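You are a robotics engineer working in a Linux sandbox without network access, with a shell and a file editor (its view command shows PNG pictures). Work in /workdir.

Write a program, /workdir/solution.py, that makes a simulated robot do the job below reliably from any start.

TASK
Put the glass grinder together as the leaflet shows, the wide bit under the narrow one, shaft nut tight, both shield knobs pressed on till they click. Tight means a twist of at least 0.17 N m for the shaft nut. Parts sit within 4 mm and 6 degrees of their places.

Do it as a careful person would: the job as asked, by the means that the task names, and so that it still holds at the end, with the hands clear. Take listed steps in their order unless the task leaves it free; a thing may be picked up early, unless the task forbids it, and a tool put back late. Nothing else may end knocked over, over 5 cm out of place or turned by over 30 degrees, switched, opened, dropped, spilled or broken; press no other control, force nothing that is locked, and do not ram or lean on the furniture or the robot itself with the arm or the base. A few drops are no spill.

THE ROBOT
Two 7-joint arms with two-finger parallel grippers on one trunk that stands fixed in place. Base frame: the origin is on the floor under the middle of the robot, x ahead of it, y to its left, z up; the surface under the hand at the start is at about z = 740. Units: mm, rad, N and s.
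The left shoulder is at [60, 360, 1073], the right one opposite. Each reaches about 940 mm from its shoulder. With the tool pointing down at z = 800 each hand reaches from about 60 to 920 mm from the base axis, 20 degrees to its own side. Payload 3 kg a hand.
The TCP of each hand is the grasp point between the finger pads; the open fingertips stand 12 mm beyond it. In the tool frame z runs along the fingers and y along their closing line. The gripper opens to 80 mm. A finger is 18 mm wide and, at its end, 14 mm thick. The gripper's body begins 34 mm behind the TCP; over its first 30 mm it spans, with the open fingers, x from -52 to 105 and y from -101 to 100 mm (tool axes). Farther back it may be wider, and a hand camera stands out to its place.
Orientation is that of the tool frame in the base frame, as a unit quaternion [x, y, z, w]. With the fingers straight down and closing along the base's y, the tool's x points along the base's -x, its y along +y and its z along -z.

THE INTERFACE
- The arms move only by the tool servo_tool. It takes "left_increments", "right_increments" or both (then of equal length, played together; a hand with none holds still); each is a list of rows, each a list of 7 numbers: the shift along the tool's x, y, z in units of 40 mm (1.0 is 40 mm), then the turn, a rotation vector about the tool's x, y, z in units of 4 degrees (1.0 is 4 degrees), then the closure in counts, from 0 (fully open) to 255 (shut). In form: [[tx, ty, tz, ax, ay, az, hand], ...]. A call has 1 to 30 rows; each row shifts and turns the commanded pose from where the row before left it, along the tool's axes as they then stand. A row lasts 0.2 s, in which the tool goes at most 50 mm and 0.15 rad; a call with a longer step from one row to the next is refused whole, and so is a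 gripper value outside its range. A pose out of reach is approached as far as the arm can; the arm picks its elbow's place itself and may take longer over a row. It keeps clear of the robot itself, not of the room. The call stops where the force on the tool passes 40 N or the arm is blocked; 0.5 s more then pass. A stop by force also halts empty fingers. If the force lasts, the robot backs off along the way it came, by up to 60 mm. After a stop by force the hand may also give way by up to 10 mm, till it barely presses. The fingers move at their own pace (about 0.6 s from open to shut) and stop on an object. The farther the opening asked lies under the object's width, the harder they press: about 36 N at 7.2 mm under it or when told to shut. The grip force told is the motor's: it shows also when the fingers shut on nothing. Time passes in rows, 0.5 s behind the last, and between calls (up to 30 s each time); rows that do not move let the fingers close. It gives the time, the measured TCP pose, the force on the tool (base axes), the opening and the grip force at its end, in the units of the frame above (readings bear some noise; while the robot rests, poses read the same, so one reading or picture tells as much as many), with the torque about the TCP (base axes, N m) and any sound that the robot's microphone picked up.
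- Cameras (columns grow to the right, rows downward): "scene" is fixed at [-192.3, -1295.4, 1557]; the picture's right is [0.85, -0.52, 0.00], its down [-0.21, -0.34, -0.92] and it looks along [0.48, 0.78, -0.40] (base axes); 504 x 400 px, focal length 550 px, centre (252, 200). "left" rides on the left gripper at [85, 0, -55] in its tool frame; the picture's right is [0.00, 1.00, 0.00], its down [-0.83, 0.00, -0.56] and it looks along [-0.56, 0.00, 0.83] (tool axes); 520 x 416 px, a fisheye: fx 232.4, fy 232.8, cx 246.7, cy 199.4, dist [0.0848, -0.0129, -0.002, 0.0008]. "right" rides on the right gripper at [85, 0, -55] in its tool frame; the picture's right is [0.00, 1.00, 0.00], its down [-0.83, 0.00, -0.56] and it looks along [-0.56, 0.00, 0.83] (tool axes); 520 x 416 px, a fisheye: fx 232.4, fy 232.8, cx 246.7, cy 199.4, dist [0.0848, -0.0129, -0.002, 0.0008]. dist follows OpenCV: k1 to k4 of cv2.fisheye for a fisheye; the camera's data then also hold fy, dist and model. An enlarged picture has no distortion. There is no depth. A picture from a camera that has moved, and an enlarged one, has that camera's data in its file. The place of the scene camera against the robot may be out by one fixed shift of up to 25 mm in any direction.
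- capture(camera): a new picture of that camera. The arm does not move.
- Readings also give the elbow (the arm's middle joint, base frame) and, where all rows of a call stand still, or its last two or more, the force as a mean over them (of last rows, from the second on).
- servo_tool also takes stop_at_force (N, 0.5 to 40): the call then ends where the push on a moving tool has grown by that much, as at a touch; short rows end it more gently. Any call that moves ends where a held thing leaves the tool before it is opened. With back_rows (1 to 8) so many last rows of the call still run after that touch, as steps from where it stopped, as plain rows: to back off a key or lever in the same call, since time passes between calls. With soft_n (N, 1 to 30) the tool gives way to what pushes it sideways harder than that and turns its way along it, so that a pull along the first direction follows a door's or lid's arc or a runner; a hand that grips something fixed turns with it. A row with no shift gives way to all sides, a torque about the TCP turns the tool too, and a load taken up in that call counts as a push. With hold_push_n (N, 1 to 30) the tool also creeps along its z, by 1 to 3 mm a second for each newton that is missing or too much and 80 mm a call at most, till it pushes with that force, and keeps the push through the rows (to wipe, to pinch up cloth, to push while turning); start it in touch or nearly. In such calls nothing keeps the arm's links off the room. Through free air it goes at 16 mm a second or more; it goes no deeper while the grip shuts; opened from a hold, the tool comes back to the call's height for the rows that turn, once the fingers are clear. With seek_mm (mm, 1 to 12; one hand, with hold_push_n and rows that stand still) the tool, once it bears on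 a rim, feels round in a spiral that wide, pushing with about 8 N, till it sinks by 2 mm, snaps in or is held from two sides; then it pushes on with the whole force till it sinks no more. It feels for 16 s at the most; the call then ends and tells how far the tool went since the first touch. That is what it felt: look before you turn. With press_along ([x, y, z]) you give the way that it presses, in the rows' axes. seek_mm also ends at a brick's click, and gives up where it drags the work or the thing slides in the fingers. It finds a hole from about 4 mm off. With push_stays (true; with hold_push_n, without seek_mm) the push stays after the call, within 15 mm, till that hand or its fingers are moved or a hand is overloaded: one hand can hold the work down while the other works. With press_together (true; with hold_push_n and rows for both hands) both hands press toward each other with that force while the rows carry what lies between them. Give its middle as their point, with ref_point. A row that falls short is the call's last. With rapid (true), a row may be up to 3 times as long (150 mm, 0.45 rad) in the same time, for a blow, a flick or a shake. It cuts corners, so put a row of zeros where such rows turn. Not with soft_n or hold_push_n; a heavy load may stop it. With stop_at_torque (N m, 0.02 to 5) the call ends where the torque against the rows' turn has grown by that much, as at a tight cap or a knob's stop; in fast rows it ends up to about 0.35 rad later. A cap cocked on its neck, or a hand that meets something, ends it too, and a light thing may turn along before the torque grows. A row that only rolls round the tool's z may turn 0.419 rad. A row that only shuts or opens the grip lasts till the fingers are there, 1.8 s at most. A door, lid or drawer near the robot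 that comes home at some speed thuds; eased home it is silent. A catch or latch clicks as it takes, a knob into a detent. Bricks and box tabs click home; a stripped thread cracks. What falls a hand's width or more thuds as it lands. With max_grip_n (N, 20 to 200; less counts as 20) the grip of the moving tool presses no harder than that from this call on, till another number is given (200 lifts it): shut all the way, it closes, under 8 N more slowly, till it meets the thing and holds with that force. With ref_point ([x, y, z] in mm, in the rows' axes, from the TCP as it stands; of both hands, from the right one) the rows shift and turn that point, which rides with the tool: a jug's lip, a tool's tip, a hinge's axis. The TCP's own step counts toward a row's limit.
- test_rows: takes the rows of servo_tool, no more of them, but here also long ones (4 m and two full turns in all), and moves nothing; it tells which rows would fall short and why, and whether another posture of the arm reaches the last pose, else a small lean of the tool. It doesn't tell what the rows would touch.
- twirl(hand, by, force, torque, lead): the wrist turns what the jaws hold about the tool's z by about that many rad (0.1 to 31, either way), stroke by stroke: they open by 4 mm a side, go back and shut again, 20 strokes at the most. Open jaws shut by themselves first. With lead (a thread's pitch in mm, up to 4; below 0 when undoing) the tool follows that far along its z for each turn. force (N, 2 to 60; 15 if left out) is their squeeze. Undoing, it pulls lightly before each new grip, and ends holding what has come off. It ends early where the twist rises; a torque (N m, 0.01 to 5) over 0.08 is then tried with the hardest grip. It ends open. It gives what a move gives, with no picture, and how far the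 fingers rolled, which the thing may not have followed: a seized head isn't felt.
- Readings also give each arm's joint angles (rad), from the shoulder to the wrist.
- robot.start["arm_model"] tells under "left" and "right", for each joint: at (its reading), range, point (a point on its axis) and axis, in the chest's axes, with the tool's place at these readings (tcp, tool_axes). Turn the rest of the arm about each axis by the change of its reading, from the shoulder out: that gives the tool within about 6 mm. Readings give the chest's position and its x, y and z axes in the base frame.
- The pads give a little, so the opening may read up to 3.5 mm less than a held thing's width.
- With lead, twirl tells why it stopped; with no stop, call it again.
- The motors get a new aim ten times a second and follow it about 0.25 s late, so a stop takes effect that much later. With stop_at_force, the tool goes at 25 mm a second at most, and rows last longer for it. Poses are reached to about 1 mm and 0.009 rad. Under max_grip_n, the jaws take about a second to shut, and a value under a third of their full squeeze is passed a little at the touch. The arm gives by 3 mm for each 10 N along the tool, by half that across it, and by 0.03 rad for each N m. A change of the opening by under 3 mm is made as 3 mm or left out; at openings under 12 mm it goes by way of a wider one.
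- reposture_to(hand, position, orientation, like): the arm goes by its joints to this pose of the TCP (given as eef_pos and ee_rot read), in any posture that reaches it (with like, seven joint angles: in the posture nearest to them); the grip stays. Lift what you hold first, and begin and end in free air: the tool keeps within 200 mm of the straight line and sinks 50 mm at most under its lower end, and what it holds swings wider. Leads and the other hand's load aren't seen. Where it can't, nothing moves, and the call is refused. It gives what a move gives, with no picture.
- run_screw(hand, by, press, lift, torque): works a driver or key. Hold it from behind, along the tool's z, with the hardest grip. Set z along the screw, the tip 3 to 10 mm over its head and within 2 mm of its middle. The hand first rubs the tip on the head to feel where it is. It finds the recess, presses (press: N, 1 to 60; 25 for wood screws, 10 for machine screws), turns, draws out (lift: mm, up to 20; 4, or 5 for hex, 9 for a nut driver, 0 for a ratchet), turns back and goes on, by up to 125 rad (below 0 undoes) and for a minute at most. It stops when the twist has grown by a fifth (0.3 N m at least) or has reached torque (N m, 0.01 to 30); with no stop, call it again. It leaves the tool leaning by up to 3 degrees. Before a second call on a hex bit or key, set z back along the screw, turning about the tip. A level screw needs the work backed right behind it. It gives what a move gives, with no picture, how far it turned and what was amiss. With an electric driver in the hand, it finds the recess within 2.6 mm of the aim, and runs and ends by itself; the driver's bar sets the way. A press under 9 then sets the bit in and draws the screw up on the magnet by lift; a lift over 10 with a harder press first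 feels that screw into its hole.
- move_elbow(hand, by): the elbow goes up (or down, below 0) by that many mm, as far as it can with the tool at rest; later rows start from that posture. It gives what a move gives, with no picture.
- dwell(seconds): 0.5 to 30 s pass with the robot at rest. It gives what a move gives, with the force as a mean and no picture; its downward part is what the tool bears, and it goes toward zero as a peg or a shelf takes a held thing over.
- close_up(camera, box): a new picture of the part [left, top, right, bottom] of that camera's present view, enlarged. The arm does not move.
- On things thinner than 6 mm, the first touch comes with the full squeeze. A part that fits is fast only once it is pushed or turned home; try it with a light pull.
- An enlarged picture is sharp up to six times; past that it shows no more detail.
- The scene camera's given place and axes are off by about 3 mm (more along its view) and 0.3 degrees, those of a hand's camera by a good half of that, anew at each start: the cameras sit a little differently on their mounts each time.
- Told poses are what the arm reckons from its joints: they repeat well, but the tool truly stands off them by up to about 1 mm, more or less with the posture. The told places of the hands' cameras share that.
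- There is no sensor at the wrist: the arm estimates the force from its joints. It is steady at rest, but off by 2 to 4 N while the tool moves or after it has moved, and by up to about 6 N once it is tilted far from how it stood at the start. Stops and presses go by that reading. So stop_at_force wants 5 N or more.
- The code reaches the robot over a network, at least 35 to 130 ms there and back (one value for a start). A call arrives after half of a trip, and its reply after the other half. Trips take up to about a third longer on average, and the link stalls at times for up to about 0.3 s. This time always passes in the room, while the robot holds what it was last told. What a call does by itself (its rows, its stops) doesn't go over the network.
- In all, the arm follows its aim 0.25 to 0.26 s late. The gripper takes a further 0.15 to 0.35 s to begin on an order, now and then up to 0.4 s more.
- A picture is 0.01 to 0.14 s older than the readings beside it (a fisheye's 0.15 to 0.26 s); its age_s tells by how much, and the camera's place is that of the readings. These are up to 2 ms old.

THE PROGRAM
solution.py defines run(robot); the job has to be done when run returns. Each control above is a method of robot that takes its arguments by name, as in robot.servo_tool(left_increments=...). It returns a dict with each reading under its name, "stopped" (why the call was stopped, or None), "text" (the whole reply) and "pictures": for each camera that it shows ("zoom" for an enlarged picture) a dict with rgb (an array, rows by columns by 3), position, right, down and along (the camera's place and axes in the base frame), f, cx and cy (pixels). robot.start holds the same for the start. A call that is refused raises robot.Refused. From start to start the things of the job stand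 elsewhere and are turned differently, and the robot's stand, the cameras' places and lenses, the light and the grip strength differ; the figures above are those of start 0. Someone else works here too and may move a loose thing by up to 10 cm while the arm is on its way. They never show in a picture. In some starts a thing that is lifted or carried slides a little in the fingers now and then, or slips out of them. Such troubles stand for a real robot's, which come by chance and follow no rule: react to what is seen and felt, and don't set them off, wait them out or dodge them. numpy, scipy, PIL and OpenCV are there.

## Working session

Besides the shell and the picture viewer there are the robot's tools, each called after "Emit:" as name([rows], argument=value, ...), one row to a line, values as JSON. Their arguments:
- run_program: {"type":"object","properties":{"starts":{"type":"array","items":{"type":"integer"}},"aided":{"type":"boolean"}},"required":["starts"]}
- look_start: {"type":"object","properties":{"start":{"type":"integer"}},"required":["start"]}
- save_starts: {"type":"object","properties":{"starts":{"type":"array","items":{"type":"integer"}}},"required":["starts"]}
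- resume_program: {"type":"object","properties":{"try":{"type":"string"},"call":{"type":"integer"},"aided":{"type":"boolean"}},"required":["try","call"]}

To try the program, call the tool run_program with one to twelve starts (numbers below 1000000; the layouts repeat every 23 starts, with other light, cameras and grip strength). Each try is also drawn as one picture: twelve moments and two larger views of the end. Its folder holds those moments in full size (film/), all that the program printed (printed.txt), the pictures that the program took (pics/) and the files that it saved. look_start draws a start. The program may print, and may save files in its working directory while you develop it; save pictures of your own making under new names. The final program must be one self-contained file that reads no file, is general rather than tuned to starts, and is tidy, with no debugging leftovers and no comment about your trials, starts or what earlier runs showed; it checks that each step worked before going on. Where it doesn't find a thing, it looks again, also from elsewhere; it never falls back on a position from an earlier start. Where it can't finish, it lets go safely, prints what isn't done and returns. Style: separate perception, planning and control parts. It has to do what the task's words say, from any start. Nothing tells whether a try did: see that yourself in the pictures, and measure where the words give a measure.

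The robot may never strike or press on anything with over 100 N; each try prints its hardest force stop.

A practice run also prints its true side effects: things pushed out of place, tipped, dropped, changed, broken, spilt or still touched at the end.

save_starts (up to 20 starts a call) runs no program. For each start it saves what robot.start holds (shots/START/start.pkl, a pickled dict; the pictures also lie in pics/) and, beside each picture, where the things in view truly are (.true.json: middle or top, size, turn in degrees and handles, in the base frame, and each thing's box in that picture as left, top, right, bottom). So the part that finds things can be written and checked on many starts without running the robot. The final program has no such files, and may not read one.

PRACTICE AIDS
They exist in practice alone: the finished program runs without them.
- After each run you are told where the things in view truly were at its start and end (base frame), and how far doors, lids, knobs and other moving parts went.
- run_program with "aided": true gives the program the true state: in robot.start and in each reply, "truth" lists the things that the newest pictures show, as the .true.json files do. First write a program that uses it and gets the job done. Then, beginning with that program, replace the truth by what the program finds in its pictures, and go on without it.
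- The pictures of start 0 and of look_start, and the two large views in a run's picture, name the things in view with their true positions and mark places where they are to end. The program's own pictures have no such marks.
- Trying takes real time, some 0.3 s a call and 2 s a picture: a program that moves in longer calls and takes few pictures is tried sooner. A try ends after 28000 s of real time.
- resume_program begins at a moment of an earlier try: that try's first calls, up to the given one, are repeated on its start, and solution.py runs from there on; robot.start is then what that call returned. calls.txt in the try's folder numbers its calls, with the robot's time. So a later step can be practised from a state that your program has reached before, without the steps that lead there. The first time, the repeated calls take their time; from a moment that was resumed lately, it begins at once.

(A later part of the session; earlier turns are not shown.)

```bash
cd /workdir; ls; wc -l src/*.py dev/*.py
```

```text
dev
lay.py
lay2.py
pics
runs
shots
solution.py
src
start0
   256 src/geom.py
   131 src/kin.py
   225 src/parts.py
   117 src/survey.py
   328 src/vision.py
   110 dev/ba.py
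     8 dev/build.py
    29 dev/data.py
    65 dev/e1.py
    12 dev/e2.py
    16 dev/fit1.py
    40 dev/fit2.py
   206 dev/geom_old.py
    62 dev/lib0.py
    42 dev/lib1.py
     9 dev/mont.py
    12 dev/pm.py
    82 dev/pmodels.py
    24 dev/t10.py
    16 dev/t2.py
    19 dev/t3.py
    16 dev/t4.py
    20 dev/t5.py
    42 dev/t6.py
    14 dev/t7.py
    17 dev/t8.py
    24 dev/t9.py
    25 dev/t_kin.py
    20 dev/tri.py
  1987 total
```

```bash
cd /workdir; cat src/geom.py src/kin.py
```

```text
import functools
import itertools
import math
from dataclasses import dataclass, field

import cv2
import numpy as np
from scipy.spatial import ConvexHull
from scipy.spatial.transform import Rotation

# ======================================================================
# GEOMETRY: poses are 4 x 4 matrices in mm; angles are in degrees
# ======================================================================

X, Y, Z = np.eye(3)


def shift(x=0.0, y=0.0, z=0.0):
    pose = np.eye(4)
    pose[:3, 3] = x, y, z
    return pose


def turn(axis, degrees):
    pose = np.eye(4)
    pose[:3, :3] = cv2.Rodrigues(np.asarray(axis, float) * math.radians(degrees))[0]
    return pose


def frame(rotation, origin):
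    pose = np.eye(4)
    pose[:3, :3], pose[:3, 3] = rotation, origin
    return pose


def inverse(pose):
    return frame(pose[:3, :3].T, -pose[:3, :3].T @ pose[:3, 3])


def moved(pose, offset):
    return frame(pose[:3, :3], pose[:3, 3] + offset)


def carry(pose, points):
    return np.asarray(points, float) @ pose[:3, :3].T + pose[:3, 3]


def unit(vectors):
    vectors = np.asarray(vectors, float)
    return vectors / (np.linalg.norm(vectors, axis=-1, keepdims=True) + 1e-12)


def length(vector):
    return float(np.linalg.norm(vector))


def rotvec(rotation):
    return Rotation.from_matrix(rotation).as_rotvec()


def nudged(pose, step, about):
    """The pose shifted by step[:3] and turned by the rotation vector step[3:] about a point."""
    rotation = cv2.Rodrigues(np.asarray(step[3:], float))[0]
    return frame(rotation @ pose[:3, :3], about + rotation @ (pose[:3, 3] - about) + step[:3])


def angle_between(a, b):
    return math.degrees(math.acos(np.clip(np.dot(unit(a), unit(b)), -1.0, 1.0)))


def gap(a, b):
    """Distance and angle between two poses."""
    cosine = (np.trace(a[:3, :3].T @ b[:3, :3]) - 1) / 2
    return length(a[:3, 3] - b[:3, 3]), math.degrees(math.acos(np.clip(cosine, -1.0, 1.0)))


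def between(a, b, share):
    rotation = a[:3, :3] @ cv2.Rodrigues(rotvec(a[:3, :3].T @ b[:3, :3]) * share)[0]
    return frame(rotation, a[:3, 3] + share * (b[:3, 3] - a[:3, 3]))


def heading(vector):
    return math.degrees(math.atan2(vector[1], vector[0]))


def flat_pose(x, y, z, yaw):
    return shift(x, y, z) @ turn(Z, yaw)


def ring(count):
    """Level unit vectors, evenly spread."""
    angles = (np.arange(count) + 0.5) * 2 * math.pi / count
    return np.stack([np.cos(angles), np.sin(angles), 0 * angles], 1)


class Shape:
    """A rigid body of boxes and turned pieces: its edges for the cameras, its bulk for the planner."""

    def __init__(self, spacing):
        self.spacing = spacing
        self.boxes = np.zeros((0, 2, 3))
        self.rods = np.zeros((0, 5))
        self.skin = np.zeros((0, 3))
        # Edge samples: point, tangent, the two face normals, radius, side of a round flank, weight.
        self.edges = np.zeros((0, 15))

    def _add_edges(self, points, tangent, first, second, radius=0.0, side=0.0, weight=1.0):
        rows = np.zeros((len(points), 15))
        rows[:, 0:3], rows[:, 3:6], rows[:, 6:9], rows[:, 9:12] = points, tangent, first, second
        rows[:, 12:] = radius, side, weight
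        if weight > 0:
            self.edges = np.vstack([self.edges, rows])

    def line(self, a, b, first, second, radius=0.0, side=0.0, weight=1.0):
        """A straight edge between two faces with the given normals."""
        way = np.subtract(b, a)
        count = max(2, round(length(way) / self.spacing))
        points = a + np.outer((np.arange(count) + 0.5) / count, way)
        self._add_edges(points, unit(way), first, second, radius, side, weight)
        return self

    def circle(self, radius, z, first=(0, 1), second=(-1, 0), at=(0, 0), weight=1.0):
        """A round edge between two faces, whose normals are given as (outward, upward)."""
        out = ring(max(12, round(2 * math.pi * radius / self.spacing)))
        self._add_edges(out * radius + (*at, z), np.cross(Z, out), out * first[0] + Z * first[1],
                        out * second[0] + Z * second[1], weight=weight)
        return self

    def box(self, xs, ys, zs, rounding=0.0, weight=1.0, foot=0.5):
        """A box between the given bounds; foot weighs the edges on which it stands."""
        bounds = np.sort(np.array([xs, ys, zs], float), axis=1).T
        self.boxes = np.vstack([self.boxes, [bounds]])
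        for axis, si, sj in itertools.product(range(3), (0, 1), (0, 1)):
            i, j = (axis + 1) % 3, (axis + 2) % 3
            first, second = np.eye(3)[i] * (2 * si - 1), np.eye(3)[j] * (2 * sj - 1)
            a, b = ends = bounds.copy()
            ends[:, i], ends[:, j] = bounds[si, i], bounds[sj, j]
            self.skin = np.vstack([self.skin, np.linspace(a, b, math.ceil(length(b - a) / (2 * self.spacing)) + 1)])
            inward, along = -rounding * (first + second), rounding * np.eye(3)[axis]
            share = foot if first[2] + second[2] < 0 else 1.0
            self.line(a + inward + along, b + inward - along, first, second, rounding, 0, weight * share)
        return self

    def turned(self, profile, at=(0, 0), weight=1.0, foot=0.5):
        """A body of revolution; the profile of (radius, z) runs outward, upward and then inward."""
        profile = np.array(profile, float)
        steps = np.diff(profile, axis=0)
        normals = unit(np.stack([steps[:, 1], -steps[:, 0]], 1))
        for k in range(1, len(profile) - 1):
            share = foot if profile[k, 1] == profile[:, 1].min() else 1.0
            if np.cross((*steps[k - 1], 0), (*steps[k], 0))[2] < 0:
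                share *= 0.5
            self.circle(*profile[k], normals[k - 1], normals[k], at, weight * share)
        for (r0, z0), (r1, z1) in zip(profile[:-1], profile[1:]):
            if z1 <= z0:
                continue
            self.rods = np.vstack([self.rods, [*at, min(r0, r1), z0, z1]])
            for side in (-1, 1) if r0 == r1 else ():
                self.line((*at, z0), (*at, z1), 0, 0, r0, side, weight)
            for radius, z in np.linspace((r0, z0), (r1, z1), math.ceil((z1 - z0) / (6 * self.spacing)) + 1):
                self.skin = np.vstack([self.skin, ring(16) * radius + (*at, z)])
        return self

    def joined(self, other, offset):
        """Adds another body, shifted."""
        self.boxes = np.vstack([self.boxes, other.boxes + offset])
        self.rods = np.vstack([self.rods, other.rods + (*offset[:2], 0, offset[2], offset[2])])
        self.skin = np.vstack([self.skin, other.skin + offset])
        self.edges = np.vstack([self.edges, other.edges + (*offset, *[0] * 12)])
        return self

    def bounds(self):
        return np.array([self.skin.min(0), self.skin.max(0)])

    def centre(self):
        return self.bounds.mean(0)

    def radius(self):
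        return length(self.bounds[1] - self.bounds[0]) / 2

    def corners(self):
        """The corners of its convex hull."""
        return self.skin[ConvexHull(self.skin).vertices]

    def distance(self, points):
        """How far each point (own frame) is from the body; negative inside."""
        beyond = np.maximum(self.boxes[:, 0] - points[:, None], points[:, None] - self.boxes[:, 1])
        radial = np.linalg.norm(points[:, None, :2] - self.rods[:, :2], axis=2) - self.rods[:, 2]
        axial = np.maximum(self.rods[:, 3] - points[:, 2:], points[:, 2:] - self.rods[:, 4])
        beyond = np.hstack([beyond, np.stack([radial, axial, np.full_like(axial, -np.inf)], 2)])
        return (np.linalg.norm(np.maximum(beyond, 0), axis=2) + np.minimum(beyond.max(2), 0)).min(1)

    def near(self, points, margin):
        """Those of the points (own frame) that lie within a margin of its bounds."""
        return points[((points > self.bounds[0] - margin) & (points < self.bounds[1] + margin)).all(1)]

    def hides(self, points, eye, lead=2.0):
        """For each point (own frame): does this body stand between it and the eye, the eye's own case left aside?"""
        result = np.zeros(len(points), bool)
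        way = unit(eye - points) + 1e-9
        close = np.linalg.norm(np.cross(self.centre - points, way), axis=1) < self.radius
        if not close.any():
            return result
        points, way = points[close, None], way[close, None]
        a, b = (self.boxes[:, 0] + 0.45 - points) / way, (self.boxes[:, 1] - 0.45 - points) / way
        enter, leave = np.minimum(a, b).max(2), np.maximum(a, b).min(2)
        if len(self.rods):
            offset = points[..., :2] - self.rods[:, :2]
            slope = (way[..., :2] ** 2).sum(2) + 1e-12
            middle = -(offset * way[..., :2]).sum(2) / slope
            half = np.sqrt(np.maximum(middle ** 2 - ((offset ** 2).sum(2) - (self.rods[:, 2] - 0.3) ** 2) / slope, 0))
            a, b = (self.rods[:, 3] - points[..., 2]) / way[..., 2], (self.rods[:, 4] - points[..., 2]) / way[..., 2]
            enter = np.hstack([enter, np.maximum(middle - half, np.minimum(a, b))])
            leave = np.hstack([leave, np.minimum(middle + half, np.maximum(a, b))])
        far = np.linalg.norm(eye - points, axis=2) - 28
        result[close] = (np.maximum(enter, lead) < np.minimum(leave, far)).any(1)
        return result

    def outline(self, eye, most):
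        """Edge samples in sight of the eye (own frame): points, outward ways, weights, which are contours."""
        edges = self.edges[::math.ceil(len(self.edges) / (2.5 * most)) | 1]
        point, tangent, first, second = (edges[:, k:k + 3] for k in (0, 3, 6, 9))
        radius, side, weight = edges[:, 12:].T
        look = unit(eye - point)
        across = look - tangent * (look * tangent).sum(1, keepdims=True)
        sideways = unit(np.cross(tangent, look))
        ridge = unit(first + second)
        facing = np.stack([(first * look).sum(1), (second * look).sum(1)])
        flank = side != 0
        contour = flank | (facing.min(0) < 0.05)
        outward = sideways * np.where(flank, side, np.where((sideways * ridge).sum(1) < 0, -1, 1))[:, None]
        sine = np.clip(radius / (np.linalg.norm(across, axis=1) * length(eye - self.centre) + 1e-9), 0, 1)[:, None]
        grazing = outward * np.sqrt(1 - sine ** 2) + unit(across) * sine
        point = point + radius[:, None] * np.where(contour[:, None], grazing, ridge)
        weight = weight * np.where(contour, 1.0, 0.6 / (1 + 2 * radius) ** 2)
        weight = weight * np.clip(np.linalg.norm(across, axis=1) * 3, 0, 1)
        keep = np.flatnonzero((flank | (facing.max(0) > 0.05)) & (weight > 0.04))
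        keep = keep[~self.hides(point[keep], eye)]
        return point[keep], outward[keep], weight[keep], contour[keep]


def clearance(shape, pose, other, other_pose, cap):
    """The gap between two bodies, up to cap; negative where they overlap."""
    if length(carry(pose, shape.centre) - carry(other_pose, other.centre)) > shape.radius + other.radius + cap:
        return cap
    relative = inverse(pose) @ other_pose
    least = cap
    for body, points in ((shape, carry(relative, other.skin)), (other, carry(inverse(relative), shape.skin))):
        points = body.near(points, least)
        if len(points):
            least = min(least, body.distance(points).min())
    return least
from geom import *

# ======================================================================
# PLANNING: kinematics
# ======================================================================

DOWNWARD = turn(Y, 180)


def tool_pose(position, yaw=0.0, lean=0.0):
    """A hand over a point; its camera looks toward yaw, and lean tips the fingers that way."""
    return shift(*position) @ turn(Z, yaw) @ turn(Y, -lean) @ DOWNWARD


def lean_and_yaw(pose):
    """Splits a hand's orientation into a lean from straight down (rotation vector) and a yaw."""
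    axis = np.cross(-Z, pose[:3, 2])
    lean = unit(axis) * math.radians(angle_between(-Z, pose[:3, 2]))
    upright = cv2.Rodrigues(-lean)[0] @ pose[:3, :3]
    return lean, heading(-upright[:, 0])


class Kinematics:
    """One arm's joints, for many poses at a time."""

    def __init__(self, start, hand):
        model = start["arm_model"][hand]
        chest = frame(Rotation.from_matrix(np.transpose(start["chest axes"])).as_matrix(), start["chest position"])
        self.at = np.array(model["at"])
        self.low, self.high = np.transpose(model["range"])
        self.points = carry(chest, model["point"])
        self.axes = unit(np.array(model["axis"]) @ chest[:3, :3].T)
        self.tool = chest @ frame(Rotation.from_matrix(np.transpose(model["tool_axes"])).as_matrix(), model["tcp"])
        self.skew = np.array([np.cross(np.eye(3), axis) for axis in self.axes])
        self.shoulder = self.points[0]
        self.mirror = float(np.sign(self.axes[0, 2]))

    def forward(self, joints):
        """Tool poses, joint points and joint axes."""
        count = len(joints)
        rotation, origin = np.tile(np.eye(3), (count, 1, 1)), np.zeros((count, 3))
        points, axes = np.zeros((2, count, 7, 3))
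        angles = (joints - self.at)[:, :, None, None]
        steps = np.eye(3) + np.sin(angles) * self.skew + (1 - np.cos(angles)) * (self.skew @ self.skew)
        for k in range(7):
            points[:, k] = rotation @ self.points[k] + origin
            axes[:, k] = rotation @ self.axes[k]
            rotation = rotation @ steps[:, k]
            origin = points[:, k] - rotation @ self.points[k]
        poses = np.tile(np.eye(4), (count, 1, 1))
        poses[:, :3, :3] = rotation @ self.tool[:3, :3]
        poses[:, :3, 3] = rotation @ self.tool[:3, 3] + origin
        return poses, points, axes

    def _converge(self, targets, joints, rounds, pull):
        """Damped least squares; pull draws the elbow toward the plane above the shoulder."""
        lever = 300.0
        for _ in range(rounds):
            poses, points, axes = self.forward(joints)
            error = np.hstack([(targets[:, :3, 3] - poses[:, :3, 3]) / lever,
                               rotvec(targets[:, :3, :3] @ poses[:, :3, :3].transpose(0, 2, 1))])
            jacobian = np.concatenate([np.cross(axes, poses[:, None, :3, 3] - points) / lever, axes], 2)
            wish = np.zeros_like(joints)
            wish[:, 2] = -pull * joints[:, 2]
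            rest = error - np.einsum("nji,nj->ni", jacobian, wish)
            square = jacobian.transpose(0, 2, 1) @ jacobian + 2e-3 * np.eye(6)
            step = wish + (jacobian @ np.linalg.solve(square, rest[:, :, None]))[:, :, 0]
            joints = joints + step / np.maximum(1, np.abs(step).max(1, keepdims=True) / 0.35)
            joints[:, :6] = np.clip(joints[:, :6], self.low[:6], self.high[:6])
            joints[:, 3] = np.maximum(joints[:, 3], 0.56)
        return joints, np.linalg.norm(error, axis=1) * lever

    def spare(self, joints):
        """How far the joints are from their ends and from a stretched elbow (rad)."""
        room = np.minimum(joints - self.low, self.high - joints)
        return np.minimum(room.min(-1), joints[..., 3] - 0.56)

    def solve(self, targets):
        """Elbow-up postures for the poses, and the room that each leaves (negative: out of reach)."""
        targets = np.asarray(targets)
        way = targets[:, :3, 3] - self.shoulder
        bearing = np.arctan2(way[:, 1], way[:, 0])
        yaws = np.radians([lean_and_yaw(pose)[1] for pose in targets])
        joints = np.tile([0.0, 0.35, 0.0, 1.8, 0.0, 1.0, 0.0], (len(targets), 1))
        joints[:, 0], joints[:, 6] = self.mirror * bearing, self.mirror * (bearing - yaws)
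        joints, _ = self._converge(targets, joints, 14, 0.5)
        joints, error = self._converge(targets, joints, 8, 0.0)
        middle = (self.low[6] + self.high[6]) / 2
        joints[:, 6] = (joints[:, 6] - middle + math.pi) % (2 * math.pi) - math.pi + middle
        return joints, np.where(error < 1.0, self.spare(joints), -error / 100)

    def track(self, joints, path):
        """The postures along a path of close poses, from a given posture, and the least room on it."""
        postures, room = [], np.inf
        joints = np.array([joints], float)
        for pose in path:
            joints, _ = self._converge(pose[None], joints, 2, 0.1)
            joints, error = self._converge(pose[None], joints, 2, 0.0)
            postures.append(joints[0])
            room = min(room, self.spare(joints[0]) if error[0] < 4 else -1.0)
        return np.array(postures), room


def straight(a, b, step=40.0, swing=7.0):
    """Poses from a (left out) to b, at most step mm and swing degrees apart."""
    distance, angle = gap(a, b)
    count = max(1, math.ceil(distance / step), math.ceil(angle / swing))
    return [between(a, b, (k + 1) / count) for k in range(count)]


def sweep(a, b, yaw_change, step=40.0, swing=7.0):
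    """Like straight, but the hand turns round by about yaw_change degrees."""
    (lean_a, yaw_a), (lean_b, yaw_b) = lean_and_yaw(a), lean_and_yaw(b)
    change = yaw_change + (yaw_b - yaw_a - yaw_change + 180) % 360 - 180
    angle = abs(change) + math.degrees(length(lean_b - lean_a))
    count = max(1, math.ceil(gap(a, b)[0] / step), math.ceil(angle / swing))
    path = []
    for share in (np.arange(count) + 1) / count:
        lean = cv2.Rodrigues(lean_a + share * (lean_b - lean_a))[0]
        rotation = lean @ (turn(Z, yaw_a + share * change) @ DOWNWARD)[:3, :3]
        path.append(frame(rotation, a[:3, 3] + share * (b[:3, 3] - a[:3, 3])))
    return path


def yaw_change(kinematics, start, end):
    """About how far the hand turns round the vertical between two postures (degrees)."""
    bearings = []
    for joints in (start, end):
        points = kinematics.forward(np.array([joints], float))[1][0]
        bearings.append(heading(points[4] - points[0]) - math.degrees(kinematics.mirror * (joints[6] + joints[4] * 0.5)))
    return bearings[1] - bearings[0]
```

```bash
cd /workdir; cat src/parts.py
```

```text
from geom import *

# ======================================================================
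# THE KIT: each part's frame lies under its middle, upright as assembled
# ======================================================================

TABLE = 740.0
SIDES = (-1, 1)
DECK = 70.0


def housing_shape():
    """Origin under the shaft; the long slot is at the back, toward +y."""
    shape = Shape(2.5).box((-120, 120), (-90, 100), (0, DECK), 3, foot=0.3)
    shape.turned([(0, DECK), (6.4, DECK), (6.4, 85), (4, 85), (4, 149.2), (3.2, 150), (0, 150)])
    for a in SIDES:
        shape.turned([(0, DECK), (10.3, DECK), (10.3, 92), (7.6, 92), (6.3, 90.7), (6.3, DECK)], (107 * a, 0))
        shape.box((-84, 84), (90 + 1.85 * a, 90 + 5.4 * a), (DECK, 84), 1.5)
        for b in SIDES:
            shape.box((102 * a + 1.85 * b, 102 * a + 5.4 * b), (18, 82), (DECK, 84), 1.5)
            shape.box((90.8 * a, 95.8 * a), (55 * b, 75 * b), (DECK, 77), 1.8)
            shape.box((68 * a, 88 * a), (75.8 * b, 80.8 * b), (DECK, 77), 1.8)
    return shape


def tray_shape():
    shape = Shape(2.0).box((-90, 90), (-75, 75), (0, 4), 0.3, weight=0.3)
    shape.turned([(0, 4), (11, 4), (11, 14), (7.35, 14), (7.35, 4)])
    for a in SIDES:
        shape.box((87 * a, 90 * a), (-75, 75), (4, 24), 0.3, foot=0)
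        shape.box((-87, 87), (72 * a, 75 * a), (4, 24), 0.3, foot=0)
        for b in SIDES:
            shape.turned([(0, 4), (5.5, 4), (5.5, 24), (3, 24), (3, 29.2), (2.2, 30), (0, 30)], (68 * a, 52 * b))
            shape.box((-15.6, 15.6), (23 * a + 8.6 * b, 23 * a + 11.6 * b), (4, 10), 1)
            shape.box((12.6 * b, 15.6 * b), (23 * a - 8.6, 23 * a + 8.6), (4, 10), 1)
    return shape


def grid_shape():
    """The rib runs along its +x edge, the notch is in its -x edge."""
    shape = Shape(2.0).box((-28.5, 40.5), (-75, 75), (0, 5), weight=0).box((40.5, 44.5), (-75, 75), (0, 17), 1)
    for z, normal, weight in ((0, -Z, 0.5), (5, Z, 1.0)):
        shape.line((-28.5, -35, z), (-28.5, 35, z), normal, -X, weight=weight)
        for a in SIDES:
            shape.line((-44.5, 75 * a, z), (40.5, 75 * a, z), normal, a * Y, weight=weight)
            shape.line((-44.5, 35 * a, z), (-28.5, 35 * a, z), normal, -a * Y, weight=weight)
            shape.line((-44.5, 35 * a, 0.8 * z), (-44.5, 75 * a, 0.8 * z), normal, -X, weight=weight)
    for a in SIDES:
        shape.box((-44.5, -28.5), (35 * a, 75 * a), (0, 5), weight=0)
        shape.circle(3.5, 4, at=(23, 52 * a), weight=2).circle(3.25, 4, at=(-5, 52 * a), weight=2)
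    return shape


def shield_shape():
    shape = Shape(2.5).box((-120, 120), (-40, 40), (0, 4)).box((-30, 30), (-6, 6), (4, 20), 1.5)
    for a in SIDES:
        shape.circle(4, 4, at=(107 * a, 0))
    return shape


def ring_shape(radius, height, edge, bore, lead_in, bands=()):
    shape = Shape(1.2).turned([(bore, 0), (radius - edge, 0), (radius, edge), (radius, height - edge),
                               (radius - edge, height), (bore, height)], foot=1)
    for z, up in ((0, -1), (height, 1)):
        shape.circle(bore + lead_in, z, (0, up), (-1, 0), weight=0.7).circle(bore, z - up * lead_in, (0, up), (-1, 0))
    for z in bands:
        shape.circle(radius, z, (1, 0.01), (1, -0.01), weight=0.5)
    return shape


def knob_shape():
    shape = Shape(1.2).turned([(0, 0), (10, 0), (10, 12), (7.5, 14), (0, 14)], foot=1)
    return shape.circle(3.2, 0, (0, -1), (-1, 0), weight=2)


def block_shape(x, y, z, rounding):
    return Shape(1.5).box((-x / 2, x / 2), (-y / 2, y / 2), (0, z), rounding, foot=1)


def fence_shape():
    shape = Shape(1.5).box((-55, 55), (-6, 6), (7, 24), 1, foot=1)
    for a in SIDES:
        shape.turned([(0, 0), (2.75, 0), (2.75, 7), (0, 7)], (40 * a, 0))
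    return shape


def post_shape():
    return Shape(1.5).turned([(0, 0), (6, 0), (6, 112), (9, 112), (9, 116), (3, 116), (3, 127.2), (2.2, 128), (0, 128)])


def board_shape():
    """Origin between the two cups for the posts."""
    shape = Shape(3.0).box((-149, 30), (-52, 177), (0, 14), 1.5)
    for a in SIDES:
        shape.turned([(0, 14), (11, 14), (11, 28), (7.5, 28), (7.5, 14)], (0, 27.5 * a))
        shape.box((-20, 20), (105 + 25 * a, 111 + 25 * a), (14, 25), 1)
    return shape


def rack_shape():
    shape = Shape(2.5).box((-48.5, 48.5), (-66.5, 66.5), (0, 12), 1.5)
    for slot, a in itertools.product((-45, 0, 45), SIDES):
        shape.box((-43, 43), (slot + 2 * a, slot + 8 * a), (12, 28), 1)
    return shape


@functools.lru_cache(None)
def hand_shape(opening):
    """The gripper in the tool's frame, with its camera and the wrist behind it."""
    shape = Shape(3.0)
    for a in SIDES:
        for half, inner, outer, zs in ((9, 0, 14, (-6, 12)), (10, 4, 21, (-16, -6)), (10.5, 9, 26.5, (-34, -16))):
            shape.box((-half, half), (a * (opening / 2 + inner), a * (opening / 2 + outer)), zs, weight=0)
    for xs, half, zs in (((-21, 21), 101, (-52, -34)), ((-26, 26), 104, (-75, -52)), ((-33, 33), 104, (-115, -75)),
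                         ((-52, -24), 18, (-82, -45)), ((71, 106), 14, (-82, -48)), ((26, 80), 6, (-98, -64)),
                         ((-47, 47), 90, (-160, -112))):
        shape.box(xs, (-half, half), zs, weight=0)
    return shape.turned([(0, -260), (50, -260), (50, -160), (0, -160)], weight=0)


@dataclass
class Pinch:
    """A face by which a part can be held: its frame closes along y; half is its extent along x and z."""
    pose: np.ndarray
    width: float
    half: tuple
    cost: float = 0.0


@dataclass(eq=False)
class Kind:
    """What is known about one sort of thing: twins are turns that leave it the same, lies how it can rest."""
    name: str
    shape: Shape
    colour: str
    twins: list = field(default_factory=lambda: [np.eye(4)])
    lies: list = field(default_factory=lambda: [np.eye(4)])
    pinches: list = field(default_factory=list)
    is_round: bool = False
    bears: bool = False
    coloured: float = 0.6

    def about_centre(self, rotation):
        return shift(*self.shape.centre) @ rotation @ shift(*-self.shape.centre)

    def symmetries(self):
        spins = [turn(Z, angle) for angle in range(0, 360, 15 if self.is_round else 360)]
        return np.array([self.about_centre(spin @ twin) for twin in self.twins for spin in spins])

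    def gap(self, a, b):
        """Distance and angle between two poses, as far as they can be told apart."""
        distance = length(carry(a, self.shape.centre) - carry(b, self.shape.centre))
        if self.is_round:
            return distance, min(angle_between((a @ twin)[:3, 2], b[:3, 2]) for twin in self.twins)
        return distance, min(gap(a @ twin, b)[1] for twin in self.twins)

    def resting(self, rotation, x, y, z):
        """Its pose with the given turn, its middle over (x, y) and its lowest point at z."""
        middle = carry(rotation, self.shape.centre)
        return moved(rotation, (x - middle[0], y - middle[1], z - carry(rotation, self.shape.corners)[:, 2].min()))


SAME, ROUND_ABOUT, OVER, ON_BACK, ON_END = np.eye(4), turn(Z, 180), turn(X, 180), turn(X, 90), turn(Y, 90)
BOX_TWINS = [SAME, ROUND_ABOUT, OVER, turn(Y, 180)]
ACROSS = turn(Z, 90)


def round_kind(name, shape, colour, twins, lies):
    width, _, height = shape.bounds[1] - shape.bounds[0]
    pinch = Pinch(shift(0, 0, height / 2), round(width + 0.2), (0, height / 2 - 0.5))
    return Kind(name, shape, colour, twins, lies, [pinch], True)


def block_kind(name, colour, x, y, z, rounding):
    middle = shift(0, 0, z / 2)
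    pinches = [Pinch(middle, y, (x / 2, z / 2)), Pinch(middle @ ACROSS, x, (y / 2, z / 2)),
               Pinch(middle @ ON_BACK, z, (x / 2, y / 2))]
    return Kind(name, block_shape(x, y, z, rounding), colour, BOX_TWINS, [SAME, ON_BACK, ON_END],
                [pinch for pinch in pinches if pinch.width < 70])


LEAFLET = Kind("leaflet", Shape(6).box((0, 4), (-210, 210), (0, 297), foot=1), "white", lies=[turn(Y, 30)])
HOUSING = Kind("housing", housing_shape(), "teal", bears=True)
BOARD = Kind("board", board_shape(), "wood", bears=True)
RACK = Kind("rack", rack_shape(), "wood", [SAME, ROUND_ABOUT], bears=True)
TRAY = Kind("water tray", tray_shape(), "white", [SAME, ROUND_ABOUT], bears=True, pinches=[
    Pinch(shift(0, 73.5, 14), 3, (60, 10)), Pinch(shift(88.5, 0, 14) @ ACROSS, 3, (45, 10))])
GRID = Kind("work grid", grid_shape(), "grey", bears=True, pinches=[Pinch(shift(42.5, 0, 11) @ ACROSS, 4, (75, 6))])
SHIELD = Kind("eye shield", shield_shape(), "grey", [SAME, ROUND_ABOUT], bears=True, pinches=[
    Pinch(shift(0, 0, 12), 12, (30, 8)), Pinch(shift(0, 0, 12) @ ACROSS, 60, (6, 8), 1.5)])
SEAL = round_kind("shaft seal", ring_shape(12, 8, 0.9, 4.15, 0.1), "red", [SAME, OVER], [SAME, ON_BACK])
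WIDE_BIT = round_kind("wide bit", ring_shape(12.55, 25, 0.5, 4.2, 1, (4, 21)), "brass", [SAME, OVER], [SAME, ON_BACK])
NARROW_BIT = round_kind("narrow bit", ring_shape(8.5, 20, 0.5, 4.2, 1, (7, 13)), "brass", [SAME, OVER], [SAME, ON_BACK])
NUT = round_kind("shaft nut", ring_shape(12.4, 12, 0.2, 4.2, 0.1), "black", [SAME, OVER], [SAME, ON_BACK])
KNOB = round_kind("shield knob", knob_shape(), "black", [SAME], [SAME, ON_BACK, OVER])
POST = Kind("shield post", post_shape(), "grey", lies=[SAME, turn(X, 88.5)], is_round=True,
            pinches=[Pinch(shift(0, 0, 60), 12, (0, 50))])
FILLER = block_kind("filler block", "blue", 24, 16, 25, 1)
SPONGE = block_kind("wick sponge", "yellow", 24, 16, 42, 1.5)
WIDE_GUARD = block_kind("wide guard", "yellow", 160, 3, 85, 0.5)
NARROW_GUARD = block_kind("narrow guard", "yellow", 56, 3, 85, 0.5)
FENCE = Kind("fence", fence_shape(), "orange", [SAME, ROUND_ABOUT], [SAME, ON_BACK, OVER], [
    Pinch(shift(0, 0, 15.5), 12, (55, 8.5)), Pinch(shift(0, 0, 15.5) @ ON_BACK, 17, (36, 6))])

# The holders, and what stands in them when the kit is laid out.
LOADS = {BOARD: [(POST, (0, 27.5, 14)), (POST, (0, -27.5, 14))],
         RACK: [(WIDE_GUARD, (0, -45, 12)), (NARROW_GUARD, (0, 0, 12)), (NARROW_GUARD, (0, 45, 12))]}


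def loaded(holder, colour):
    shape = Shape(holder.shape.spacing).joined(holder.shape, np.zeros(3))
    for kind, offset in LOADS[holder]:
        shape.joined(kind.shape, np.array(offset))
    return Kind(holder.name, shape, colour, coloured=0.3)


@dataclass(eq=False)
class Thing:
    kind: Kind
    pose: np.ndarray

    @property
    def centre(self):
        return carry(self.pose, self.kind.shape.centre)
```

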